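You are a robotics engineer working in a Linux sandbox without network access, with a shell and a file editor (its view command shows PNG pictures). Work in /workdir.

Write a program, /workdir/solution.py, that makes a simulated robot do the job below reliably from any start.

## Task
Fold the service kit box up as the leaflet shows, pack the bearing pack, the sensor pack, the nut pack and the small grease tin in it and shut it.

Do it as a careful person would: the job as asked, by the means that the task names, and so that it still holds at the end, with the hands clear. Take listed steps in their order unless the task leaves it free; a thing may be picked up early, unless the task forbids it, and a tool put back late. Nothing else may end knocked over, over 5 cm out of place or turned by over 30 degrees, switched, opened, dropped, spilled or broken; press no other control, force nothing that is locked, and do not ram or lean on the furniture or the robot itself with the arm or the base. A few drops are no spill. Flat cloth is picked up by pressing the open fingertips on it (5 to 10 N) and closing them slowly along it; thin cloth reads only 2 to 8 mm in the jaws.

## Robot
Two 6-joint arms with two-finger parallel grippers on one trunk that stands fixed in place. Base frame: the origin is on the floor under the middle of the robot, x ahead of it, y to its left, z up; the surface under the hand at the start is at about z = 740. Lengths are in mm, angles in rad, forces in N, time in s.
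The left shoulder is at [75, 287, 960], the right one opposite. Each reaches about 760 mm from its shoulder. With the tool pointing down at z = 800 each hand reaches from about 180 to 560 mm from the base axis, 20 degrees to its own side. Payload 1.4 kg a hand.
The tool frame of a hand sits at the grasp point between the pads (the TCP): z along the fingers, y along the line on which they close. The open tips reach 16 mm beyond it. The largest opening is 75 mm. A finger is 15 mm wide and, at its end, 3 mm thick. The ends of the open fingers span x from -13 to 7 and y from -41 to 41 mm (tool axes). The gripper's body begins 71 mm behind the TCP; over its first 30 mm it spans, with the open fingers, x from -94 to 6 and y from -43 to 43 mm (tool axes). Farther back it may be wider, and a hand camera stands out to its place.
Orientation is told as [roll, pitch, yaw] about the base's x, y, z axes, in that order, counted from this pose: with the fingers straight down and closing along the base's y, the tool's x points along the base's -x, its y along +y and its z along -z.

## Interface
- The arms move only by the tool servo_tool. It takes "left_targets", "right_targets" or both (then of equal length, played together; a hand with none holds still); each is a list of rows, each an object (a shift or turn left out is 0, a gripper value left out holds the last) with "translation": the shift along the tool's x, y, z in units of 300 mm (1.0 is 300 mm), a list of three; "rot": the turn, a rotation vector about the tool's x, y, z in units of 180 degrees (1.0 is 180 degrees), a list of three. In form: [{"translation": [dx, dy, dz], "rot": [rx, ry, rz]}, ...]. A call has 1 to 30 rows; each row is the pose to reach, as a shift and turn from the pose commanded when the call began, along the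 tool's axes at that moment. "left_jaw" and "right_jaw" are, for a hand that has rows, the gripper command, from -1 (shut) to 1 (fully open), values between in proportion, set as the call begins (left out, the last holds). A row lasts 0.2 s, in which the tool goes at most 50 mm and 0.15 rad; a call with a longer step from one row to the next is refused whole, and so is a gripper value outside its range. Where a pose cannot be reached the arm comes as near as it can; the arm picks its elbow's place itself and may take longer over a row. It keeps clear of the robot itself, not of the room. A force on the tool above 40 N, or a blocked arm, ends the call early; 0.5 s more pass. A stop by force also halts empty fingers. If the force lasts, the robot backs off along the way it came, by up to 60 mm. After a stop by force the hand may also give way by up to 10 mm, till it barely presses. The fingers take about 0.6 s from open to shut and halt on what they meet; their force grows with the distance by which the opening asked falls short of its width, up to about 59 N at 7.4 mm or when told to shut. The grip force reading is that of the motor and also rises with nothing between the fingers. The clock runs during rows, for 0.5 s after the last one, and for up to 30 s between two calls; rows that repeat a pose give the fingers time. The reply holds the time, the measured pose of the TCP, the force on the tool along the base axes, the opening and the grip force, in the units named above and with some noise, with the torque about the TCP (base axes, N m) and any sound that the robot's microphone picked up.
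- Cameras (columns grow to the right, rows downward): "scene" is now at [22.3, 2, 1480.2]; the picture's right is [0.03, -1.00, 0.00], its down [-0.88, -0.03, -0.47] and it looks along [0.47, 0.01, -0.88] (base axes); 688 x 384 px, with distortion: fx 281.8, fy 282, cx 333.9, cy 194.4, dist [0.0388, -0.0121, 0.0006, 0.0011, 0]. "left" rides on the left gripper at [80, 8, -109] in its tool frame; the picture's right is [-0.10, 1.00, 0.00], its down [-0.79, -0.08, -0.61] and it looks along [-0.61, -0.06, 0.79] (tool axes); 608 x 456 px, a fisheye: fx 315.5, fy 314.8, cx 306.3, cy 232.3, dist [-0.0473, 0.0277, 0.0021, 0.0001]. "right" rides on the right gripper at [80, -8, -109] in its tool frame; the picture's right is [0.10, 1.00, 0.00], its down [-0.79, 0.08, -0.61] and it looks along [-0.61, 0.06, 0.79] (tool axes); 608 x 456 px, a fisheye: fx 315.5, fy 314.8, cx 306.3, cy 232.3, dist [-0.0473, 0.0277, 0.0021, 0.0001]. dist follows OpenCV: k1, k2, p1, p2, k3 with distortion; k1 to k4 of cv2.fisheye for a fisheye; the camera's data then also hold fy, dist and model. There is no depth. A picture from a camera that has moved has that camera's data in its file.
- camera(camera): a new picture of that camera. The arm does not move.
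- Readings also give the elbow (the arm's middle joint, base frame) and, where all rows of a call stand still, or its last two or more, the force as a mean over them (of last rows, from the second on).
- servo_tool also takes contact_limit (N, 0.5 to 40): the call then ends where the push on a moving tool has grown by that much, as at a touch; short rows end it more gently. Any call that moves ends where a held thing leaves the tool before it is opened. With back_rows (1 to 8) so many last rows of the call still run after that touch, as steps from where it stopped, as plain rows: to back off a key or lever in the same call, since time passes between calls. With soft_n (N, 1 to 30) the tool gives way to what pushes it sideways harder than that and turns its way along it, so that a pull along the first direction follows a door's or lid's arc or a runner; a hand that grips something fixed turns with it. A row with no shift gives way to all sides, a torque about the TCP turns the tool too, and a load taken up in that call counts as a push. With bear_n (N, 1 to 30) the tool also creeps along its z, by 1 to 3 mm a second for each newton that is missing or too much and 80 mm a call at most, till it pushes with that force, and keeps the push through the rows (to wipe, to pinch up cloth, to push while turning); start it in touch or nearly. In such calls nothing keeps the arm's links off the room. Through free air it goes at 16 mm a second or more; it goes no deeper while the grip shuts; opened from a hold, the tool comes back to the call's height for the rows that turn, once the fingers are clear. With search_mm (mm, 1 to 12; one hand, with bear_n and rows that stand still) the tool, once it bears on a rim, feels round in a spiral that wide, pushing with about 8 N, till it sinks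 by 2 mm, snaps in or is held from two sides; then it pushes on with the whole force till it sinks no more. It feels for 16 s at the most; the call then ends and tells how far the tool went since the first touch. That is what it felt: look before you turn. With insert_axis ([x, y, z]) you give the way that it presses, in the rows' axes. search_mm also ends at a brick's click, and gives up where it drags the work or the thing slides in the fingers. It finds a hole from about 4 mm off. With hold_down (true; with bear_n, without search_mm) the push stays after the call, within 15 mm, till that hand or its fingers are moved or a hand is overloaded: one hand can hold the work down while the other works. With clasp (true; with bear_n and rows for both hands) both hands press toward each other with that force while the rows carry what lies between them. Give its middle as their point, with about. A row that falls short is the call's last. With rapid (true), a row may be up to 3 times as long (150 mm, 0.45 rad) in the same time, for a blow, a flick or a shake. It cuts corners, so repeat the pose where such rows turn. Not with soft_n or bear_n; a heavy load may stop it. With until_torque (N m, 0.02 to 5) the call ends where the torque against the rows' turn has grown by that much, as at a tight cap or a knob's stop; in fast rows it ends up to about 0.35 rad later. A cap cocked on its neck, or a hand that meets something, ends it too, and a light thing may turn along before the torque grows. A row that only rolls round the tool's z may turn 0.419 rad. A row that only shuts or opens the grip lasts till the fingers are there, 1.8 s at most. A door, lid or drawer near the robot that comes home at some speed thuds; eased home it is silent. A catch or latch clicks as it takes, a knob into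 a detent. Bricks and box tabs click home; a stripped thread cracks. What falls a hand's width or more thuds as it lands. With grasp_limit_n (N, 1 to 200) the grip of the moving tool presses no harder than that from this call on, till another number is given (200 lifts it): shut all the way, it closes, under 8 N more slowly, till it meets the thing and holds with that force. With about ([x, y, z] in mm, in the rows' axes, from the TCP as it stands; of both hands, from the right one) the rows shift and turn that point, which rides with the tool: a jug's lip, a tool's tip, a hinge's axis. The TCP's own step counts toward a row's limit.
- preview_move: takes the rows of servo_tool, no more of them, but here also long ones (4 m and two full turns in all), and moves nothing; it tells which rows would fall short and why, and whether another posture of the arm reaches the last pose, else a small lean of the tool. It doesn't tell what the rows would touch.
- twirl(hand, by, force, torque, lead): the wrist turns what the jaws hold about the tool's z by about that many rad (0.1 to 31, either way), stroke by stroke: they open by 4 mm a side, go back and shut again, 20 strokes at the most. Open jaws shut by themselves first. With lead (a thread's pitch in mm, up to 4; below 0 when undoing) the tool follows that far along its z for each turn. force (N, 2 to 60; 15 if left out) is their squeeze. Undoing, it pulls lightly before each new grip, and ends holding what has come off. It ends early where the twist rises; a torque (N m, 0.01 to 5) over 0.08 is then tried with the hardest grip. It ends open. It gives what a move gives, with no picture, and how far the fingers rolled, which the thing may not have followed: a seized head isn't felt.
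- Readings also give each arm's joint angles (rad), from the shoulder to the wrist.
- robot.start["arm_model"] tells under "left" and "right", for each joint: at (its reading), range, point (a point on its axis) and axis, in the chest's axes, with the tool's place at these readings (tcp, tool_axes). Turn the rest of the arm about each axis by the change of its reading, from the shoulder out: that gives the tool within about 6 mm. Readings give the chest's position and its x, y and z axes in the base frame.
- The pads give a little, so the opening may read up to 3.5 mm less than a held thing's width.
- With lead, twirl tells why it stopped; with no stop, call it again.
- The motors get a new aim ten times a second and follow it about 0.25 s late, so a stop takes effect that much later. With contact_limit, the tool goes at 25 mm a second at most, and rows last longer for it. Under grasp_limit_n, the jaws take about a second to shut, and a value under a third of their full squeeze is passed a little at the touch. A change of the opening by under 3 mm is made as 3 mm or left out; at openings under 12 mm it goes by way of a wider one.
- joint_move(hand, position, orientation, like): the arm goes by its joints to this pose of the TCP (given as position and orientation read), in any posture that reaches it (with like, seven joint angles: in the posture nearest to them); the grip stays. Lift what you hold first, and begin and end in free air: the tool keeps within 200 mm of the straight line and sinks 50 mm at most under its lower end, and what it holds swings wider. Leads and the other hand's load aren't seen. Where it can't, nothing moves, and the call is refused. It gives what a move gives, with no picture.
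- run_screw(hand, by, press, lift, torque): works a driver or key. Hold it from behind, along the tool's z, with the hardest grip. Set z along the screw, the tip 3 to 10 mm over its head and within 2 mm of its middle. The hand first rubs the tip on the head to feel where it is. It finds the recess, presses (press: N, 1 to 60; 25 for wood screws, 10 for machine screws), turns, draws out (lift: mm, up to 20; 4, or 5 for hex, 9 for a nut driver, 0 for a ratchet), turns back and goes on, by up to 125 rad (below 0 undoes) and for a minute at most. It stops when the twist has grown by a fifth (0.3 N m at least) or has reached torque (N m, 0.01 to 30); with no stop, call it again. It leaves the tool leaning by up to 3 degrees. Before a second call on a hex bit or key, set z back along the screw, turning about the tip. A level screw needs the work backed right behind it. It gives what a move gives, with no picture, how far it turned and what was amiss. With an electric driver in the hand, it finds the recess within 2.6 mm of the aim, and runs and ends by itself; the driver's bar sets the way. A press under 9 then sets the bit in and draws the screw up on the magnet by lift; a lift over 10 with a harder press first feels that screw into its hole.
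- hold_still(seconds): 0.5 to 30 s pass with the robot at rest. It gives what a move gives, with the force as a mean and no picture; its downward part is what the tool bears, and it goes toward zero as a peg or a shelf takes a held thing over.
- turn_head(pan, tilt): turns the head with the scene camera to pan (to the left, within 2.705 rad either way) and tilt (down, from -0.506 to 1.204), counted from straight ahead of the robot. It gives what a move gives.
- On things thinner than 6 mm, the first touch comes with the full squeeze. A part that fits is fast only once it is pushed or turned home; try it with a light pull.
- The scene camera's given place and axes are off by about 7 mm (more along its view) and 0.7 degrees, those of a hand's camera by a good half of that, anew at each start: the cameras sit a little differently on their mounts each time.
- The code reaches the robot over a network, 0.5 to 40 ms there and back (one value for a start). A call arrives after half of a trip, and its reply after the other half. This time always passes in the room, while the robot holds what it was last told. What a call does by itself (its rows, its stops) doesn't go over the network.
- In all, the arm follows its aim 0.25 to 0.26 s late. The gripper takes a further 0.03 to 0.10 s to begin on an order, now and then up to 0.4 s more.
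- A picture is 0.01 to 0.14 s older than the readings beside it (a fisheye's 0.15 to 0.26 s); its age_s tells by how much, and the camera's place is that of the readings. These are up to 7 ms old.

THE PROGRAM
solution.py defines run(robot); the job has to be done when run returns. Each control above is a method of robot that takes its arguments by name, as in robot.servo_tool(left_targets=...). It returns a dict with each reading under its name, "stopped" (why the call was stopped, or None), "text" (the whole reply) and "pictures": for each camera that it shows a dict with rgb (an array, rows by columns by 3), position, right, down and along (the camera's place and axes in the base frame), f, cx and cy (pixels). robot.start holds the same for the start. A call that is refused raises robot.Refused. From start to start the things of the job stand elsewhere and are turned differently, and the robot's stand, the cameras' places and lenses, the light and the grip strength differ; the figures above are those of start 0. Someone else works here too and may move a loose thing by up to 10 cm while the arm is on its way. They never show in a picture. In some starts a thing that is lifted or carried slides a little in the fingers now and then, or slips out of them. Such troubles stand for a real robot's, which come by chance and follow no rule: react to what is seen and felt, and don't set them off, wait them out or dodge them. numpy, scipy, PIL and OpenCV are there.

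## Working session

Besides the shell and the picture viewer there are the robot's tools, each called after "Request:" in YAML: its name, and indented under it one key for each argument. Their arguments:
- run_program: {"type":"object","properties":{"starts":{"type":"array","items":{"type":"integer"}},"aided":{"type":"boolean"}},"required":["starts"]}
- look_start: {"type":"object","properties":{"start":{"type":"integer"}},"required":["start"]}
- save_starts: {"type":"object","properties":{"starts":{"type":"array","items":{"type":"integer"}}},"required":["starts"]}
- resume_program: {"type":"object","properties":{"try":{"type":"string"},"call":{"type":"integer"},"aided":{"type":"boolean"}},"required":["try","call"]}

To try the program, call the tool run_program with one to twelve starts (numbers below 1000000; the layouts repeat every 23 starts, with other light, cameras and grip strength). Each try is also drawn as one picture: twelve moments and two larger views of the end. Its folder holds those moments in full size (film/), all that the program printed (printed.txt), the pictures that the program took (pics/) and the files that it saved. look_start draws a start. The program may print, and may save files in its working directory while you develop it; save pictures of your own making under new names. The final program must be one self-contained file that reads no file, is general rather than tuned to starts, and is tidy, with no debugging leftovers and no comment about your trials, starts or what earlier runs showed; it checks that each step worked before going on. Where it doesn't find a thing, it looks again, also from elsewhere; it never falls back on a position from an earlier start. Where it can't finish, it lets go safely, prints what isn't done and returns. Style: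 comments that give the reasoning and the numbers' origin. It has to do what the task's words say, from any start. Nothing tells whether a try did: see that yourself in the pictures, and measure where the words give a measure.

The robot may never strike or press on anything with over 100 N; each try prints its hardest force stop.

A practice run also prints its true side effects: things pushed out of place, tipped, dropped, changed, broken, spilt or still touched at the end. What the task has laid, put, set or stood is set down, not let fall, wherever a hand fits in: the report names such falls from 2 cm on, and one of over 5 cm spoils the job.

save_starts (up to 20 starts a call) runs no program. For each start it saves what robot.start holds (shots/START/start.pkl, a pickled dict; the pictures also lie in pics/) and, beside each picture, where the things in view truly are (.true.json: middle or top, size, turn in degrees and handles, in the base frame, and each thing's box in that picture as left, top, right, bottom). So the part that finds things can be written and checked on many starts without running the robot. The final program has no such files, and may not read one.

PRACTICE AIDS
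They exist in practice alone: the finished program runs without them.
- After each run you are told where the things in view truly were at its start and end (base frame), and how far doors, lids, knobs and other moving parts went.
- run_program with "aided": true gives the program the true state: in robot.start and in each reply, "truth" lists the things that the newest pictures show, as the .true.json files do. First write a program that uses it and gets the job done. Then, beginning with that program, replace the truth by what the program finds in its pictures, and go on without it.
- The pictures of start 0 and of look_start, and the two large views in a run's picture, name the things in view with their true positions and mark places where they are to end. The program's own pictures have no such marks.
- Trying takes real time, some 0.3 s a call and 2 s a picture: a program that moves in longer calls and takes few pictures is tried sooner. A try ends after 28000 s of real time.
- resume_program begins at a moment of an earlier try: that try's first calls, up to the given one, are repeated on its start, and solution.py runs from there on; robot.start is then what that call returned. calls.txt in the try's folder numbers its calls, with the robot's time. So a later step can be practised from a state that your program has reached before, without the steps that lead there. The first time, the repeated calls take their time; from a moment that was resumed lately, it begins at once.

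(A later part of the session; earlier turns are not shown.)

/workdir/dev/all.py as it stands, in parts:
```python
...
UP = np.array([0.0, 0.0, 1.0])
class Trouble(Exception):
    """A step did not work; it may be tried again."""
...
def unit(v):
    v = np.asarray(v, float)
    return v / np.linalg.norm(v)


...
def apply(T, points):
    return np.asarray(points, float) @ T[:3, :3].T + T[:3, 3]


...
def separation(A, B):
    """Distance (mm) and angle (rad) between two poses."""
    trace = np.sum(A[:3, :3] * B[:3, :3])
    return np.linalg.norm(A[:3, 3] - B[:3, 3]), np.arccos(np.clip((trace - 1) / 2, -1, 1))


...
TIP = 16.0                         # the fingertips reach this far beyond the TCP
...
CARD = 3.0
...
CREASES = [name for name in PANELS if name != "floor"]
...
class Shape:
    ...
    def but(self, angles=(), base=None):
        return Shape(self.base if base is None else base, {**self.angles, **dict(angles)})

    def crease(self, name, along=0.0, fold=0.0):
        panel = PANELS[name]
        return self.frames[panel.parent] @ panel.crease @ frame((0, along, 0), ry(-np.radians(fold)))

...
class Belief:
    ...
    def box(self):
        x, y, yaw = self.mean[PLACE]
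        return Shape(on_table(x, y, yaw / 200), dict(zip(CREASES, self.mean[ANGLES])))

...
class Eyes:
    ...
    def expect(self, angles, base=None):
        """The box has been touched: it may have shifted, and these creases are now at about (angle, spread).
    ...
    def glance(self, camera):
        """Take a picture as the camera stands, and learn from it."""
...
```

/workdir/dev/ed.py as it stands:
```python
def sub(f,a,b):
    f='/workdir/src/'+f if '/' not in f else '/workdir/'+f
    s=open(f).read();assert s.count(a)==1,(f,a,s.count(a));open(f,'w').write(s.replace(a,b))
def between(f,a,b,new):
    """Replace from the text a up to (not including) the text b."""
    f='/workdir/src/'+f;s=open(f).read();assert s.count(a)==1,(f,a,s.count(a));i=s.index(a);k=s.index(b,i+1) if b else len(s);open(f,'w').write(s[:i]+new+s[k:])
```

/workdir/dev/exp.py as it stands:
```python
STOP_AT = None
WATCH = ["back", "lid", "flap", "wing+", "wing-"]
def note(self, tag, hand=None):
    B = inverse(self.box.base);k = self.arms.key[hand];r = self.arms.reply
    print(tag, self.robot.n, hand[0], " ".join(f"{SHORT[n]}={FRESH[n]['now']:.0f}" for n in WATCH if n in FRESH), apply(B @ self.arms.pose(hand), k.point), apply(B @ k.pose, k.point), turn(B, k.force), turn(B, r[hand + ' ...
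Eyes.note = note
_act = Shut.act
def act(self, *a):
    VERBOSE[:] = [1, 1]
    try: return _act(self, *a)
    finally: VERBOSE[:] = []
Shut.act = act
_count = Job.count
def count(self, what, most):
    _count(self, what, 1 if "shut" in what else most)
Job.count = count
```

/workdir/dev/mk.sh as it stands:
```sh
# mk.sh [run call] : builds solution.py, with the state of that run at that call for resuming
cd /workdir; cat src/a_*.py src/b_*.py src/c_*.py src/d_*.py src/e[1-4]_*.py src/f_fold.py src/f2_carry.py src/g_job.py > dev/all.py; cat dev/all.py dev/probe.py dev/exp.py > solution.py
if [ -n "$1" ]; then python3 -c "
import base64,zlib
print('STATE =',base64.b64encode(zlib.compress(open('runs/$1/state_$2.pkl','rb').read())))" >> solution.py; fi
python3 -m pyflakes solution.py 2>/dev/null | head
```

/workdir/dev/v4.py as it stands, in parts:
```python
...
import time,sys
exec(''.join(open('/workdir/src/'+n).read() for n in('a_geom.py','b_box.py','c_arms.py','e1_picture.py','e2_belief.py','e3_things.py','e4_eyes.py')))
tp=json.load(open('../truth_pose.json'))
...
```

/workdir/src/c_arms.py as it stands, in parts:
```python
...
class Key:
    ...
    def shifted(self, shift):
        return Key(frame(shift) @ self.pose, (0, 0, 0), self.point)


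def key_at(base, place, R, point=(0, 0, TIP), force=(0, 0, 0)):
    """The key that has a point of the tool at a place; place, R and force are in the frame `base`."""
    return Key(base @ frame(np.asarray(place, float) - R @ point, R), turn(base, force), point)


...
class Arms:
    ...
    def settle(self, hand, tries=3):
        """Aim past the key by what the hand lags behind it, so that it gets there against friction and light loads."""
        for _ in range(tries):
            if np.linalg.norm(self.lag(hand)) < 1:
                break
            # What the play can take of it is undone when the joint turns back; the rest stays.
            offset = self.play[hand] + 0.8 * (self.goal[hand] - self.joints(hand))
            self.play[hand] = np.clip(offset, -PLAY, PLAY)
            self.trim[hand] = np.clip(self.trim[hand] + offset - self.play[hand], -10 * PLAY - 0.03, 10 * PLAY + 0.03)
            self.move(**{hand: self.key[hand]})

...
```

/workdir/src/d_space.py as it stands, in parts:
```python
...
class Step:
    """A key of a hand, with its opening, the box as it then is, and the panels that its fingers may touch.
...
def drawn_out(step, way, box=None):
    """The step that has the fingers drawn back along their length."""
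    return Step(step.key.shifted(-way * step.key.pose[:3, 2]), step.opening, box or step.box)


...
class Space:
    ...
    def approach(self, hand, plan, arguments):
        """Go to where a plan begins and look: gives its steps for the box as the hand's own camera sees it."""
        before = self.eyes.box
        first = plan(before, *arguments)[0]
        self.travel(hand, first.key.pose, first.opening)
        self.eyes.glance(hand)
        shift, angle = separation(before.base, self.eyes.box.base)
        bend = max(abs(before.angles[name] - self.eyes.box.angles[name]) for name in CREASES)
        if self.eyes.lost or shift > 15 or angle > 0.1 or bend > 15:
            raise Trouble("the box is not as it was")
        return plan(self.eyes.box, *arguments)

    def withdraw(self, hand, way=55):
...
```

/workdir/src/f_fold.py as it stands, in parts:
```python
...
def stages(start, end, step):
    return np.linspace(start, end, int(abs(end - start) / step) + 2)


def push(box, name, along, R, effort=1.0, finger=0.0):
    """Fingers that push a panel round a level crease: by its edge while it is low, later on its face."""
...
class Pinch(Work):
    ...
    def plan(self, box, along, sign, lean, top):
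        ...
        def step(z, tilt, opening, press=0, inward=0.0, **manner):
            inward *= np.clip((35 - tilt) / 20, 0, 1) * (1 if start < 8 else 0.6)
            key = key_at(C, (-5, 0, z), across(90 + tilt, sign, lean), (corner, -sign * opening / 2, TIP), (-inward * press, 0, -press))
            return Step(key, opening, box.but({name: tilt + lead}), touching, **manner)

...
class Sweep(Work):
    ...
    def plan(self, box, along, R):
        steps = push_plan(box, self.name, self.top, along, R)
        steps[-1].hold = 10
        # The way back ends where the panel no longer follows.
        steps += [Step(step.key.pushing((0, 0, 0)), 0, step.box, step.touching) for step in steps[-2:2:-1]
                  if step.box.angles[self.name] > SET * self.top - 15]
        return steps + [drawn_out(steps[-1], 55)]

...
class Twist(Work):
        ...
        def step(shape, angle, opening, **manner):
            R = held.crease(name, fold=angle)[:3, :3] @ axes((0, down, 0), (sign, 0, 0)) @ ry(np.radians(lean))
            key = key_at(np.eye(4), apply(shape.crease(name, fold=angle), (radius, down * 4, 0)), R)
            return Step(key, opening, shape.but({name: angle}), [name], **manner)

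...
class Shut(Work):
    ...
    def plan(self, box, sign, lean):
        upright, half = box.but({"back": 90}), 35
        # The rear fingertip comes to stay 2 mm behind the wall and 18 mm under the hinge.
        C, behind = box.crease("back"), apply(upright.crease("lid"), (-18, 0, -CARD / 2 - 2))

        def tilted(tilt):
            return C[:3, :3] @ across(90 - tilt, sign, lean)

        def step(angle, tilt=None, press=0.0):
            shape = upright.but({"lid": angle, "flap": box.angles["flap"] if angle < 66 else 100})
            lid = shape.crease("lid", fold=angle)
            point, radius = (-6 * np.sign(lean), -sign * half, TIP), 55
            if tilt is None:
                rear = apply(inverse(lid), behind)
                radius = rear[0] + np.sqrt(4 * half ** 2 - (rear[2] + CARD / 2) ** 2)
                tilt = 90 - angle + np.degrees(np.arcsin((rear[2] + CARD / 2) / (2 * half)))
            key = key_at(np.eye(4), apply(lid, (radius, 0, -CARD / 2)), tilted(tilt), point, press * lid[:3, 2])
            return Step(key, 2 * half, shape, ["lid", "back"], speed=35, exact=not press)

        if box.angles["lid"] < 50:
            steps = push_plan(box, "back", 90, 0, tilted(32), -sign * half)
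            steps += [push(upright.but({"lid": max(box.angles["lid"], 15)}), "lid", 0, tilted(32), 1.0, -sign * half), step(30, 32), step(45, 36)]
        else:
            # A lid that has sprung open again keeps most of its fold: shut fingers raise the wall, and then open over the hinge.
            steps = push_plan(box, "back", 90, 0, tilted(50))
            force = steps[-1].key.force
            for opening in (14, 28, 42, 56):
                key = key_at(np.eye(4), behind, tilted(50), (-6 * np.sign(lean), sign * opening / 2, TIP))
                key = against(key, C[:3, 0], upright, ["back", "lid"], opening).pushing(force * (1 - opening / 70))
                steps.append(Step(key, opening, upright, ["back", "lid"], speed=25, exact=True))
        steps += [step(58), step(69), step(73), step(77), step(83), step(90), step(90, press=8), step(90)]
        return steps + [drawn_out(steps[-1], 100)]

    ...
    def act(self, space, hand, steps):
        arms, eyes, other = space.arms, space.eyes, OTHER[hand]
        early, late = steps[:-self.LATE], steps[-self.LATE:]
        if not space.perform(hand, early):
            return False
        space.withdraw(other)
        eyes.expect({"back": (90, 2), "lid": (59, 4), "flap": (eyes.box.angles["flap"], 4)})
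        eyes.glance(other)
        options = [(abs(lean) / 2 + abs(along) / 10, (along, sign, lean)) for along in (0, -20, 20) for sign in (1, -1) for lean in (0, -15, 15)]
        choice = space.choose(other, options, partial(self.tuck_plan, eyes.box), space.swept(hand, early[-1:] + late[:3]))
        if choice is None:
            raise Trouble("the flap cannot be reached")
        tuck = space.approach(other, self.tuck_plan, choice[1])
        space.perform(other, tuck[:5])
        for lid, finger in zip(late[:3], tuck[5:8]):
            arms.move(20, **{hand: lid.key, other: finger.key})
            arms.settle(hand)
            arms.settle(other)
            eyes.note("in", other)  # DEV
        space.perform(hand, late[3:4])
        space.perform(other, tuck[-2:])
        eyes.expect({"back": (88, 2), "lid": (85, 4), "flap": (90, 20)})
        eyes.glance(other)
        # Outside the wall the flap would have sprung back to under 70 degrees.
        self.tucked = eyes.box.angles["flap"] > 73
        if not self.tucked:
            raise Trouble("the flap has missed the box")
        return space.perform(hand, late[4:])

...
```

Request:
resume_program:
  try: "080_start16"
  call: 777
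  aided: true

```text
start 16: the program ran to its end; ended at 1834 s after 90 calls; force stops 3, the hardest at 89 N; side effects: none; picture: runs/081_start16/film.png
truly, at the start (base frame, mm): service kit box middle [425.0, 211.0, 741.0], turned -14.0 degrees; bearing pack middle [505.0, -7.0, 749.0], turned -131.0 degrees; service kit box inside top [426.0, 213.0, 743.0], turned -14.0 degrees; sensor pack middle [410.0, -41.0, 749.0], turned 94.0 degrees; nut pack middle [402.0, -110.0, 749.0], turned -57.0 degrees; small grease tin middle [707.0, -70.0, 749.0], turned 0.0 degrees; service kit box left front ear middle [287.0, 139.0, 741.0], turned to -0.0 degrees (shut 90.0, open 0.0); service kit box left side middle [311.0, 239.0, 741.0], turned to -0.0 degrees (shut 90.0, open 0.0); service kit box front wall middle [401.0, 112.0, 741.0], turned to -0.0 degrees (shut 90.0, open 0.0); service kit box left back ear middle [335.0, 337.0, 741.0], turned to 0.0 degrees (shut 90.0, open 0.0); service kit box wall top middle [395.0, 84.0, 741.0], turned to -0.0 degrees (shut 90.0, open 0.0); service kit box inner wall middle [388.0, 56.0, 741.0], turned to -0.0 degrees (shut 90.0, open 0.0); service kit box back wall middle [449.0, 311.0, 741.0], turned to -0.0 degrees (shut 90.0, open 0.0); service kit box left lid wing middle [369.0, 433.0, 741.0], turned to 0.0 degrees (shut 90.0, open 0.0); service kit box right front ear middle [515.0, 84.0, 741.0], turned to -0.0 degrees (shut 90.0, open 0.0); service kit box right side middle [539.0, 184.0, 741.0], turned to 0.0 degrees (shut 90.0, open 0.0)
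truly, at the end (base frame, mm): service kit box middle [448.0, -87.0, 741.0], turned 22.0 degrees; bearing pack middle [418.0, -111.0, 752.0], turned -68.0 degrees; service kit box inside top [447.0, -86.0, 743.0], turned 22.0 degrees; sensor pack middle [427.0, -149.0, 752.0], turned 112.0 degrees; nut pack middle [486.0, -77.0, 752.0], turned -66.0 degrees; small grease tin middle [501.0, -116.0, 752.0], turned 75.0 degrees; service kit box lid middle [418.0, -12.0, 849.0], turned to 57.7 degrees (shut 90.0, open 0.0); service kit box back wall middle [414.0, -2.0, 762.0], turned to 53.6 degrees (shut 90.0, open 0.0); service kit box right back ear middle [480.0, 4.0, 768.0], turned to 89.6 degrees (shut 90.0, open 0.0); service kit box left back ear middle [362.0, -43.0, 768.0], turned to 89.4 degrees (shut 90.0, open 0.0); service kit box right lid wing middle [507.0, 3.0, 845.0], turned to 86.6 degrees (shut 90.0, open 0.0); service kit box left lid wing middle [343.0, -63.0, 845.0], turned to 86.6 degrees (shut 90.0, open 0.0); service kit box wall top middle [475.0, -156.0, 793.0], turned to 78.6 degrees (shut 90.0, open 0.0); service kit box lid flap middle [435.0, -56.0, 915.0], turned to 69.7 degrees (shut 90.0, open 0.0); service kit box front wall middle [477.0, -159.0, 767.0], turned to 89.6 degrees (shut 90.0, open 0.0); service kit box inner wall middle [474.0, -152.0, 769.0], turned to 100.5 degrees (shut 90.0, open 0.0)
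truly, parts that move: service kit box left front ear turns from 90 (shut) to 0 (open) degrees: -0 at the start, -0 to 90.3 on the way, 89.6 at the end; service kit box left side turns from 90 (shut) to 0 (open) degrees: -0 at the start, -0 to 89.6 on the way, 88.8 at the end; service kit box front wall turns from 90 (shut) to 0 (open) degrees: -0 at the start, -0 to 90.6 on the way, 89.6 at the end; service kit box left back ear turns from 90 (shut) to 0 (open) degrees: 0 at the start, 0 to 118.6 on the way, 89.4 at the end; service kit box wall top turns from 90 (shut) to 0 (open) degrees: -0 at the start, -0 to 80.2 on the way, 78.6 at the end; service kit box inner wall turns from 90 (shut) to 0 (open) degrees: -0 at the start, -0 to 100.5 on the way, 100.5 at the end; service kit box back wall turns from 90 (shut) to 0 (open) degrees: -0 at the start, -0 to 91.4 on the way, 53.6 at the end; service kit box left lid wing turns from 90 (shut) to 0 (open) degrees: 0 at the start, 0 to 91.5 on the way, 86.6 at the end
FAILED Defeat('the shut of the lid has not worked') 
end call 867 1834s real 131s cpu 3s
```

```bash
cd /workdir; cut -c1-200 runs/081_start16/log.txt | head -70
```

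```text
-- advance call 777 1732s real 0s box [408.3  -7.4  22.5]
== shut of the lid: left 31 [1, 12] 0 call 777
  #1 r 1735s 41/45 d[ 1.3  2.4 -0.8] e[-2 3 0] fl=65?(70)
  #2 l 1745s 68/71 d[-0.1  0.1 -1. ] e[-3 3 -0] fl=67
step 0 784 l b=52 l=56 w+=85 [  9.3 157.3  58.7] [  6.9 159.5  62.3] [0. 0. 0.] [ 0.6  1.4 -1.4] 0.0
step 1 785 l b=52 l=56 w+=85 w-=85 [ -5.2 121.1  27.8] [ -3.5 122.   30.9] [0. 0. 0.] [-0.7  0.7  1.1] 0.0
exact 788 l b=52 l=56 w+=85 w-=85 [ -3.  121.6  31.6] [ -3.5 122.   30.9] [0. 0. 0.] [ 0.2  0.6 -1. ] 0.0
step 2 789 l b=52 l=56 w+=85 w-=85 [ -1.4 104.   30.1] [ -3.5 105.   30.9] [0. 0. 0.] [-0.6  0.7  0.8] 0.0
step 3 790 l b=52 l=56 w+=85 w-=85 [ -0.8 103.4  28.6] [ -3.5 105.   30.9] [ 0.  -0.6 -0.7] [-0.5  0.6  0.4] 0.0
steer 4.7+0.0 lag -10.1 give 4.4 791 l b=79 l=56 fl=70 w+=85 w-=85 [ 2.2 89.6 42.8] [-3.  97.5 35.9] [ 0.  -4.5  1.5] [ 0.8  0.9 -0.8] 0.0
steer 5.6-1.6 lag -7.5 give 3.6 792 l b=90 l=54 fl=70 w+=86 [ 2.7 82.2 42.5] [-1.5 88.6 36.9] [-0.  -3.9  0.7] [-0.3  2.9  0.5] 0.0
steer 6.8-3.1 lag 1.1 give 2.6 793 l b=90 l=54 fl=70 w+=86 [ 2.8 81.3 34.8] [ 0.  80.3 35.2] [-0.  -3.7 -0. ] [0.4 4.6 1.8] 0.0
step 7 794 l b=90 l=54 fl=70 w+=86 w-=86 [ 4.6 88.8 31.5] [ 0.  88.3 34.2] [ 0.  -5.4 -0. ] [-0.6  4.4 -0.8] 13.6
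exact 797 l b=90 l=54 fl=70 w+=86 w-=86 [ 0.3 88.  35. ] [ 0.  88.3 34.2] [ 0.  -5.4 -0. ] [ 1.1  5.3 -2.1] 13.6
step 8 798 l b=90 l=54 fl=70 w+=86 w-=86 [-2.4 94.4 34.3] [-0.  91.3 34.2] [-0.  -4.1 -0. ] [ 0.8  4.9 -2.8] 27.3
exact 801 l b=90 l=54 fl=70 w+=86 w-=87 [-1.8 93.7 34.3] [-0.  91.3 34.2] [-0.  -4.1 -0. ] [-0.4  7.9  0. ] 27.3
step 9 802 l b=91 l=54 fl=70 w+=87 w-=87 [-3.7 99.2 30.8] [ 0.  83.9 34.2] [ 0.  -2.7 -0. ] [ 1.4 13.4  2.2] 41.6
exact 805 l b=91 l=54 fl=70 w+=87 w-=87 [-11.2  87.6  35.6] [ 0.  83.9 34.2] [ 0.  -2.7 -0. ] [-0.6 21.7  5.6] 41.4
step 10 806 l b=91 l=48 fl=100 w+=87 w-=87 [-5.5 43.1 71.7] [-0.  77.4 34.2] [-0.  -1.4 -0. ] [-0.7  9.1  9.2] 56.8
exact 809 l b=91 l=53 fl=70 w+=87 w-=87 [-12.6  93.   27.2] [-0.  77.4 34.2] [-0.  -1.4 -0. ] [-1.6 17.8  7.1] 55.9
step 11 810 l b=91 l=53 fl=70 w+=87 w-=87 [-11.4  62.9  48.6] [ 0.  30.1 83.1] [0. 0. 0.] [-1.7 14.3  2.7] 68.9
exact 813 l b=81 l=58 fl=107 w-=87 [ -8.2   9.1 124.3] [ 0.  30.1 83.1] [0. 0. 0.] [-1.2 10.9  7.1] 69.7
  #3 r 1781s 13/15 d[-7.  76.3 -0. ] e[-2 3 0] b=90(58)
  #4 r 1784s 14/21 d[0.4 0.  0.4] e[-2 3 0] b=90(58)
step 0 819 r b=58 l=58 fl=70 w+=87 w-=87 [ -13.7 -105.8  137.7] [ -12.9 -107.9  143.1] [0. 0. 0.] [ 0.5 -0.6  0.2] 0.0
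step 1 820 r b=58 l=58 fl=70 w+=87 w-=87 [ -3.4 -76.3 112.9] [ -2.6 -79.2 117.3] [0. 0. 0.] [ 1.2 -0.9 -0.1] 0.0
step 2 821 r b=58 l=58 fl=70 w+=87 w-=87 [ -0.3 -70.7 107.8] [  0.  -72.  110.8] [0. 0. 0.] [-0.1 -0.5  0.9] 0.0
exact 824 r b=58 l=58 fl=70 w+=87 w-=87 [ -1.5 -71.1 108.8] [  0.  -72.  110.8] [0. 0. 0.] [0.2 0.7 0.2] 0.0
step 3 825 r b=58 l=58 fl=70 w+=87 w-=87 [ -1.1 -65.   99.1] [ -0.  -64.9 103.2] [0. 0. 0.] [-0.9  0.   0.7] 0.0
exact 827 r b=58 l=58 fl=70 w+=87 w-=87 [  0.2 -65.1 102.6] [ -0.  -64.9 103.2] [0. 0. 0.] [-1.5  0.1 -0.1] 0.0
step 4 828 r b=58 l=58 fl=70 w+=87 w-=87 [ -1.4 -56.8  96.1] [  0.  -56.8  98. ] [0. 0. 0.] [-0.3  0.7  0.4] 0.0
exact 831 r b=58 l=58 fl=70 w+=87 w-=87 [ -0.  -56.6  96.9] [  0.  -56.8  98. ] [0. 0. 0.] [-0.6  0.8  0.2] 0.0
in 838 r b=53 l=58 w-=87 [  1.1 -62.9  74. ] [  0.  -63.   74.1] [0. 0. 0.] [ 0.9 -0.8 -0.7] 0.0
in 845 r b=54 l=58 w-=87 [ -0.1 -64.5  63. ] [  0.  -64.3  64.2] [0. 0. 0.] [0.2 0.1 0.4] 0.0
in 849 r b=57 l=58 w-=87 [  0.3 -66.7  57.3] [ -0.  -65.8  57.4] [0. 0. 0.] [-1.   0.4  0.2] 0.0
step 0 850 l b=58 l=62 w-=87 [-6.6 91.2 65.2] [-6.3 91.8 61.2] [0. 0. 0.] [-0.5  1.9  2.2] 69.7
exact 853 l b=58 l=62 w-=87 [-6.3 91.1 64. ] [-6.3 91.8 61.2] [0. 0. 0.] [0.7 3.4 6.6] 69.7
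step 0 854 r b=58 l=62 w+=87 w-=87 [  1.  -87.3  63.6] [  0.  -87.8  63.4] [0. 0. 0.] [-1.7  0.7 -0.5] 0.0
step 1 855 r b=58 l=62 fl=70 w+=87 w-=87 [ -12.7 -128.3   90.7] [ -12.9 -127.8   90.4] [0. 0. 0.] [ 0.5  1.1 -0.7] 0.0
  #5 r 1824s 28/35 d[0.3 6.2 0.6] e[-2 4 -0] b=89(58) l=90(62) fl=91?(70)
step 0 857 l b=59 l=62 fl=70 w+=87 w-=87 [-7.6 96.4 63.9] [-7.7 95.1 53.7] [0. 0. 0.] [0.3 5.3 6.1] 69.5
exact 860 l b=59 l=62 fl=70 w+=87 w-=87 [-7.7 95.  62.2] [-7.7 95.1 53.7] [0. 0. 0.] [ 0.5  7.7 13.9] 69.5
STOP stopped in row 3 (left hand): the force on the tool passed its limit at 89 N (the readings are from after the stop); the commanded pose is now the measured one []
shut of the lid: the hand was stopped
  #6 r 1834s 16/21 d[-1.7 -0.5  0.1] e[-1 5 -0] b=88(54) l=44?(58) fl=88(70)
  #7 l 1834s 28/87 d[ 1.4 -6.8  1.1] e[-3 9 0] b=86(54) l=46(58) fl=88(70)
-- advance call 867 1834s real 131s box [444.6 -77.6  22. ]
== shut of the lid: left 31 [1, 0] 0 call 867
```

```bash
cd /workdir/dev; cat > _e.py <<'EOF'
from ed import *
between('f_fold.py','''            # A lid that has sprung open again''','''        steps += [step(58), step(69)''','''            # A lid that has sprung open again keeps most of its fold, and would shut too early under such a push. So
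            # the fingers push astride its hinge; they must not slide there, or their friction lifts the box.
            steps = [astride(back) for back in stages(box.angles["back"], 90, 12)]
            beside = Step(steps[0].key.shifted(17 * C[:3, 0]), 28, box, exact=True)
            steps = [drawn_out(beside, 50), beside] + steps
            for opening, force in ((28, 5), (50, 5), (70, 3)):
                key = key_at(np.eye(4), behind + 3 * UP, tilted(54), (corner, sign * opening / 2, TIP), -force * C[:3, 0])
                steps.append(Step(key, opening, upright, ["back", "lid"], speed=25))
''')
sub('f_fold.py','''        upright, half = box.but({"back": 90}), 35
''','''        upright, half, corner = box.but({"back": 90}), 35, -6 * np.sign(lean)
''')
sub('f_fold.py','''(-6 * np.sign(lean), -sign * half, TIP), 55''','''(corner, -sign * half, TIP), 55''')
sub('f_fold.py','''        if box.angles["lid"] < 50:
''','''        def astride(back):
            share = (back - box.angles["back"]) / (91 - box.angles["back"])
            shape = box.but({"back": back, "lid": box.angles["lid"] + 9 * share})
            lid = shape.crease("lid", fold=shape.angles["lid"])
            key = key_at(np.eye(4), apply(lid, (14, 0, -CARD / 2)), tilted(54), (corner, -sign * 14, TIP), 4.5 * share * unit(lid[:3, 2] - C[:3, 0]))
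            return Step(key, 28, shape, ["back", "lid"], speed=25)

        if box.angles["lid"] < 45:
''')
sub('f_fold.py','''        eyes.expect({"back": (90, 2), "lid": (59, 4), "flap": (eyes.box.angles["flap"], 4)})
        eyes.glance(other)
''','''        eyes.expect({"back": (90, 2), "lid": (59, 4), "flap": (eyes.box.angles["flap"], 4)})
        space.confirm(other, steps[0].box.base)
''')
sub('f_fold.py','''        eyes.glance(other)
        # Outside''','''        space.confirm(other, steps[0].box.base)
        # Outside''')
sub('d_space.py','''        self.eyes.glance(hand)
        shift, angle = separation(before.base, self.eyes.box.base)
        bend = max(abs(before.angles[name] - self.eyes.box.angles[name]) for name in CREASES)
        if self.eyes.lost or shift > 15 or angle > 0.1 or bend > 15:
            raise Trouble("the box is not as it was")
        return plan(self.eyes.box, *arguments)
''','''        self.confirm(hand, before.base)
        if max(abs(before.angles[name] - self.eyes.box.angles[name]) for name in CREASES) > 15:
            raise Trouble("the box is not folded as it was")
        return plan(self.eyes.box, *arguments)

    def confirm(self, hand, base):
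        """Look with a hand's camera, and make sure that the box is still about there."""
        self.eyes.glance(hand)
        shift, angle = separation(base, self.eyes.box.base)
        if self.eyes.lost or shift > 15 or angle > 0.1:
            raise Trouble("the box is not where it was")
''')
sub('c_arms.py','''                break
            # What the play''','''                break
            # More would wind the arm up like a spring, to strike whatever lies behind when the hand slips off.
            if np.linalg.norm(self.reply[hand + "_contact_force"]) > 16:
                raise Trouble(f"the {hand} hand is held up")
            # What the play''')
EOF
python3 _e.py; sh mk.sh 080_start16 777; grep -h "^in \|^grasp" ../runs/08*/log.txt ../runs/07[0-9]*/log.txt | cut -c1-150 | tail -12
```

```text
grasp 195s call 85  | r [ 189.9 -199.9    4.6] want [ 190.9 -201.2    5. ] F [ 0.2 -1.6  0.8] w 55.4 7.9
grasp 226s call 104  | l [ 249.6 -116.9    5.7] want [ 248.1 -117.2    6.2] F [1.7 0.2 1. ] w 42.2 11.9
grasp 1718s call 700  | r [  48.2 -208.1    2.7] want [  47.  -209.5    3.6] F [0.8 0.3 0. ] w 39.4 14.8
grasp 1748s call 718  | r [227.1 -81.9   4.5] want [226.8 -81.8   6.2] F [-0.8 -0.4  0.2] w 0.0 20.3
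grasp 193s call 91 s-=86 fe-=-10 be-=-10 | r [  31.6 -269.1    1.6] want [  32.4 -269.3    2. ] F [0.4 1.4 2.9] w 35.3 12.9
grasp 222s call 109 s-=86 fe-=-10 be-=-10 | r [ 197.3 -226.8    4.3] want [ 195.9 -226.4    5. ] F [-0.1 -0.1  1. ] w 39.4 10.6
grasp 140s call 63  | r [ 253.1 -120.2    3.1] want [ 254.2 -119.4    3.6] F [-1.4 -1.6  1.1] w 39.6 9.9
grasp 493s call 172  | r [-255.1  255.8    4.5] want [-254.9  257.7    5. ] F [1.3 0.8 0.6] w 42.1 11.5
grasp 523s call 190  | r [-123.5  324.7    0.8] want [-122.2  323.8    2. ] F [-0.5  1.2 16. ] w 0.0 0.5
grasp 538s call 201  | r [-135.6  385.2    1.8] want [-136.8  386.2    2. ] F [-0.1  0.   2.3] w 40.0 14.1
grasp 681s call 249  | r [ 129.2 -250.2    1.1] want [ 128.7 -251.1    2. ] F [ 0.3  1.  -0.3] w 40.0 14.4
grasp 585s call 222  | r [ 126.7 -240.3    1.7] want [ 124.1 -240.7    2. ] F [-0.7  0.6  1.8] w 35.2 12.0
```

Request:
resume_program:
  try: "080_start16"
  call: 777
  aided: true

```text
start 16: the program ran to its end; ended at 1833 s after 82 calls; force stops 0; side effects: none; picture: runs/082_start16/film.png
truly, at the start (base frame, mm): service kit box middle [425.0, 211.0, 741.0], turned -14.0 degrees; bearing pack middle [505.0, -7.0, 749.0], turned -131.0 degrees; service kit box inside top [426.0, 213.0, 743.0], turned -14.0 degrees; sensor pack middle [410.0, -41.0, 749.0], turned 94.0 degrees; nut pack middle [402.0, -110.0, 749.0], turned -57.0 degrees; small grease tin middle [707.0, -70.0, 749.0], turned 0.0 degrees; service kit box left front ear middle [287.0, 139.0, 741.0], turned to -0.0 degrees (shut 90.0, open 0.0); service kit box left side middle [311.0, 239.0, 741.0], turned to -0.0 degrees (shut 90.0, open 0.0); service kit box front wall middle [401.0, 112.0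, 741.0], turned to -0.0 degrees (shut 90.0, open 0.0); service kit box left back ear middle [335.0, 337.0, 741.0], turned to 0.0 degrees (shut 90.0, open 0.0); service kit box wall top middle [395.0, 84.0, 741.0], turned to -0.0 degrees (shut 90.0, open 0.0); service kit box inner wall middle [388.0, 56.0, 741.0], turned to -0.0 degrees (shut 90.0, open 0.0); service kit box back wall middle [449.0, 311.0, 741.0], turned to -0.0 degrees (shut 90.0, open 0.0); service kit box left lid wing middle [369.0, 433.0, 741.0], turned to 0.0 degrees (shut 90.0, open 0.0); service kit box right front ear middle [515.0, 84.0, 741.0], turned to -0.0 degrees (shut 90.0, open 0.0); service kit box right side middle [539.0, 184.0, 741.0], turned to 0.0 degrees (shut 90.0, open 0.0)
truly, at the end (base frame, mm): service kit box middle [411.0, -13.0, 741.0], turned 22.0 degrees; service kit box inside top [411.0, -11.0, 743.0], turned 22.0 degrees; sensor pack middle [382.0, -52.0, 752.0], turned 112.0 degrees
truly, parts that move: service kit box left front ear turns from 90 (shut) to 0 (open) degrees: -0 at the start, -0 to -0 on the way, -0 at the end; service kit box left side turns from 90 (shut) to 0 (open) degrees: -0 at the start, -0 to 89.7 on the way, 89.7 at the end; service kit box front wall turns from 90 (shut) to 0 (open) degrees: -0 at the start, -0 to 89.8 on the way, 89.6 at the end; service kit box left back ear turns from 90 (shut) to 0 (open) degrees: 0 at the start, 0 to 90.2 on the way, 89.4 at the end; service kit box wall top turns from 90 (shut) to 0 (open) degrees: -0 at the start, -0 to 79.2 on the way, 79.1 at the end; service kit box inner wall turns from 90 (shut) to 0 (open) degrees: -0 at the start, -0 to 99.9 on the way, 99.9 at the end; service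 kit box back wall turns from 90 (shut) to 0 (open) degrees: -0 at the start, -0 to 90.6 on the way, 87.5 at the end; service kit box left lid wing turns from 90 (shut) to 0 (open) degrees: 0 at the start, 0 to 88 on the way, 88 at the end
DONE
end call 859 1833s real 136s cpu 3s
```

```bash
cd /workdir; cut -c1-170 runs/082_start16/log.txt | head -70
```

```text
-- advance call 777 1732s real 0s box [408.3  -7.4  22.5]
== shut of the lid: left 31 [1, 12] 0 call 777
  #1 r 1735s 42/49 d[ 1.1  1.8 -0.8] e[-3 3 0] fl=64?(70)
  #2 l 1744s 31/41 d[-0.2  0.5 -0.1] e[-3 3 0] fl=67
step 0 784 l b=52 l=56 w+=85 [ 14.7 158.8  81.7] [ 10.4 161.4  83.8] [0. 0. 0.] [-0.1  0.4 -1.1] 28.4
step 1 785 l b=52 l=56 w+=85 w-=85 [ -1.  120.3  52.4] [ -0.  121.9  55. ] [0. 0. 0.] [-0.1 -0.5  0. ] 28.4
exact 788 l b=52 l=56 w+=85 w-=85 [  0.1 121.6  55.5] [ -0.  121.9  55. ] [0. 0. 0.] [ 0.7 -0.1  0. ] 28.4
step 2 789 l b=58 l=56 w+=85 w-=85 [  0.6 105.8  53.5] [ -0.  104.9  55. ] [0. 0. 0.] [-0.1  1.9  1.2] 28.4
step 3 790 l b=70 l=56 fl=70 w+=85 w-=85 [ 0.7 94.  58.1] [-0.  95.1 58.7] [ 0.  -1.1 -0.3] [ 0.1  1.4 -1. ] 28.4
step 4 791 l b=81 l=56 fl=70 w+=85 w-=85 [ 0.6 83.3 59.4] [-0.  84.9 60.7] [-0.  -2.  -0.8] [-0.3  1.6  0.6] 28.4
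step 5 792 l b=90 l=57 fl=70 w+=87 w-=87 [ 0.5 74.  59.3] [-0.  74.6 60.8] [ 0.  -2.9 -1.5] [1.3 2.9 1.9] 28.4
step 6 793 l b=90 l=67 fl=70 w+=87 w-=87 [ 0.2 66.1 60.6] [-0.  64.5 59.2] [ 0.  -3.7 -2.4] [0.2 4.2 3.6] 28.4
step 7 794 l b=90 l=67 fl=70 w+=87 w-=87 [ 0.1 79.  40.5] [-0.  80.2 37.2] [-0. -5.  0.] [-1.2  5.6  1.3] 28.6
step 8 795 l b=90 l=60 fl=70 w+=87 w-=87 [ 0.8 79.2 35.1] [-0.  80.2 37.2] [-0. -5.  0.] [ 0.2  4.7 -2.3] 49.9
step 9 796 l b=86 l=60 fl=70 w+=87 w-=87 [-0.4 81.9 35. ] [ 0.  80.2 37.2] [ 0. -3.  0.] [ 0.2  1.9 -1.3] 70.2
step 10 797 l b=86 l=67 fl=70 w+=87 w-=87 [-1.9 32.3 83.3] [-0.  30.1 83.1] [0. 0. 0.] [ 1.1 -1.   0.2] 70.0
exact 800 l b=87 l=67 fl=70 w+=87 w-=87 [-0.2 31.6 81.9] [-0.  30.1 83.1] [0. 0. 0.] [-0.4  1.6  1.4] 70.2
step 0 806 r b=87 l=66 fl=70 w-=87 [ -13.3 -111.6  129.1] [ -12.9 -112.3  131.9] [0. 0. 0.] [0.3 0.3 0.1] 0.0
step 1 807 r b=87 l=66 fl=70 w-=87 [ -4.4 -81.9 101.9] [ -2.6 -83.6 106. ] [0. 0. 0.] [0.5 0.2 0.5] 0.0
step 2 808 r b=87 l=66 fl=70 w-=87 [ -1.5 -75.   95.8] [ -0.  -76.4  99.5] [0. 0. 0.] [ 0.6 -0.4 -0.4] 0.0
exact 810 r b=87 l=66 fl=70 w-=87 [ -0.5 -76.1  98.8] [ -0.  -76.4  99.5] [0. 0. 0.] [-0.5  0.4  0.4] 0.0
step 3 811 r b=87 l=68 fl=81 w-=87 [ -0.1 -69.4  89.8] [  0.  -68.5  92.2] [0. 0. 0.] [ 0.5 -0.7  0.9] 0.0
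exact 814 r b=86 l=68 fl=81 w-=87 [  0.2 -68.6  91.6] [  0.  -68.5  92.2] [0. 0. 0.] [ 1.2 -1.3  0.5] 0.0
step 4 815 r b=85 l=70 fl=93 w-=87 [  0.9 -61.8  86.7] [  0.  -60.   87.6] [0. 0. 0.] [-0.5 -2.2  0.9] 0.0
exact 817 r b=85 l=70 fl=95 w-=87 [ -0.7 -60.4  87.1] [  0.  -60.   87.6] [0. 0. 0.] [-0.9 -1.6  1.6] 0.0
in 824 r b=86 l=78 fl=93 w-=87 [  0.3 -64.1  74.2] [  0.  -63.   74.1] [0. 0. 0.] [-1.6 -1.3  1.2] 0.0
in 829 r b=86 l=81 fl=95 w-=87 [ -1.6 -65.6  62.3] [  0.  -64.3  64.2] [0. 0. 0.] [ 0.1 -1.8  0. ] 0.0
in 833 r b=87 l=84 fl=92 w-=88 [  0.3 -66.9  55.9] [  0.  -65.8  57.4] [0. 0. 0.] [ 0.2 -2.8  1.7] 0.0
step 0 834 l b=87 l=88 fl=90 w-=88 [ 0.9 16.7 62.5] [ 0.1 16.7 61.2] [0. 0. 0.] [-0.7  2.3  0.8] 70.0
exact 837 l b=87 l=88 fl=90 w-=88 [ 1.  16.4 62.2] [ 0.1 16.7 61.2] [0. 0. 0.] [0.2 2.4 0.9] 70.2
step 0 838 r b=87 l=88 fl=90 w-=88 [ -1.1 -84.2  61.1] [  0.  -87.8  63.4] [0. 0. 0.] [ 0.5 -0.2  0. ] 0.0
step 1 839 r b=87 l=88 fl=90 w-=88 [ -12.4 -124.7   91. ] [ -12.9 -127.8   90.4] [0. 0. 0.] [-0.2  0.7 -0.1] 0.0
  #5 r 1806s 39/44 d[-0.6  0.4  0. ] e[-2 3 1] fl=91?(90)
step 0 841 l b=91 l=89 fl=91 w-=88 [ 0.4 12.  57.4] [-0.  14.4 53.7] [0. 0. 0.] [-1.4  2.5  1.5] 70.0
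exact 844 l b=91 l=90 fl=91 w-=88 [ 0.6 12.2 56.4] [-0.  14.4 53.7] [0. 0. 0.] [-1.3  2.3  2.9] 70.0
step 1 845 l b=91 l=92 fl=88 w-=88 [ 0.8 13.6 50.7] [-0.  14.4 53.7] [-0. -0. -8.] [-0.6  0.8  9.4] 70.2
step 2 846 l b=91 l=92 fl=88 w-=88 [ 0.8 12.3 53.8] [-0.  14.4 53.7] [0. 0. 0.] [1.7 2.  5. ] 70.0
exact 849 l b=91 l=92 fl=88 w-=88 [ 0.7 12.6 53.8] [-0.  14.4 53.7] [0. 0. 0.] [0.6 0.6 3.3] 70.2
step 3 850 l b=88 l=92 fl=87 w-=88 [ 22.1  41.  143. ] [ 20.8  41.6 147.6] [0. 0. 0.] [ 0.4  0.  -0.9] 70.0
  #6 r 1821s 20/21 d[ 1.1 -2.1  0.3] e[-3 4 0] l=97?(92)
  #7 l 1821s 130/132 d[-1.6 -0.2 -0.6] e[-1 5 0] l=101?(92)
  #8 s 1821s 64/64 e[-2 4 0] l=93?(92)
  #9 l 1824s 79/79 d[-0.7  0.1  0.4] e[-2 5 0] l=92(92)
```

```bash
cd /workdir; echo 'STOP_AT = None' > dev/exp.py; sh dev/mk.sh; cp -r src keep/src_083; python3 -c "import ast;ast.parse(open('solution.py').read())"; tail -3 solution.py | cut -c1-100
```

```text
    open("glances.txt", "w").write("\n".join(LOG))
    say(f"end call {robot.n} {job.arms.reply['time_s']:.0f}s real {time.time() - robot.t0:.0f}s cpu 
STOP_AT = None
```

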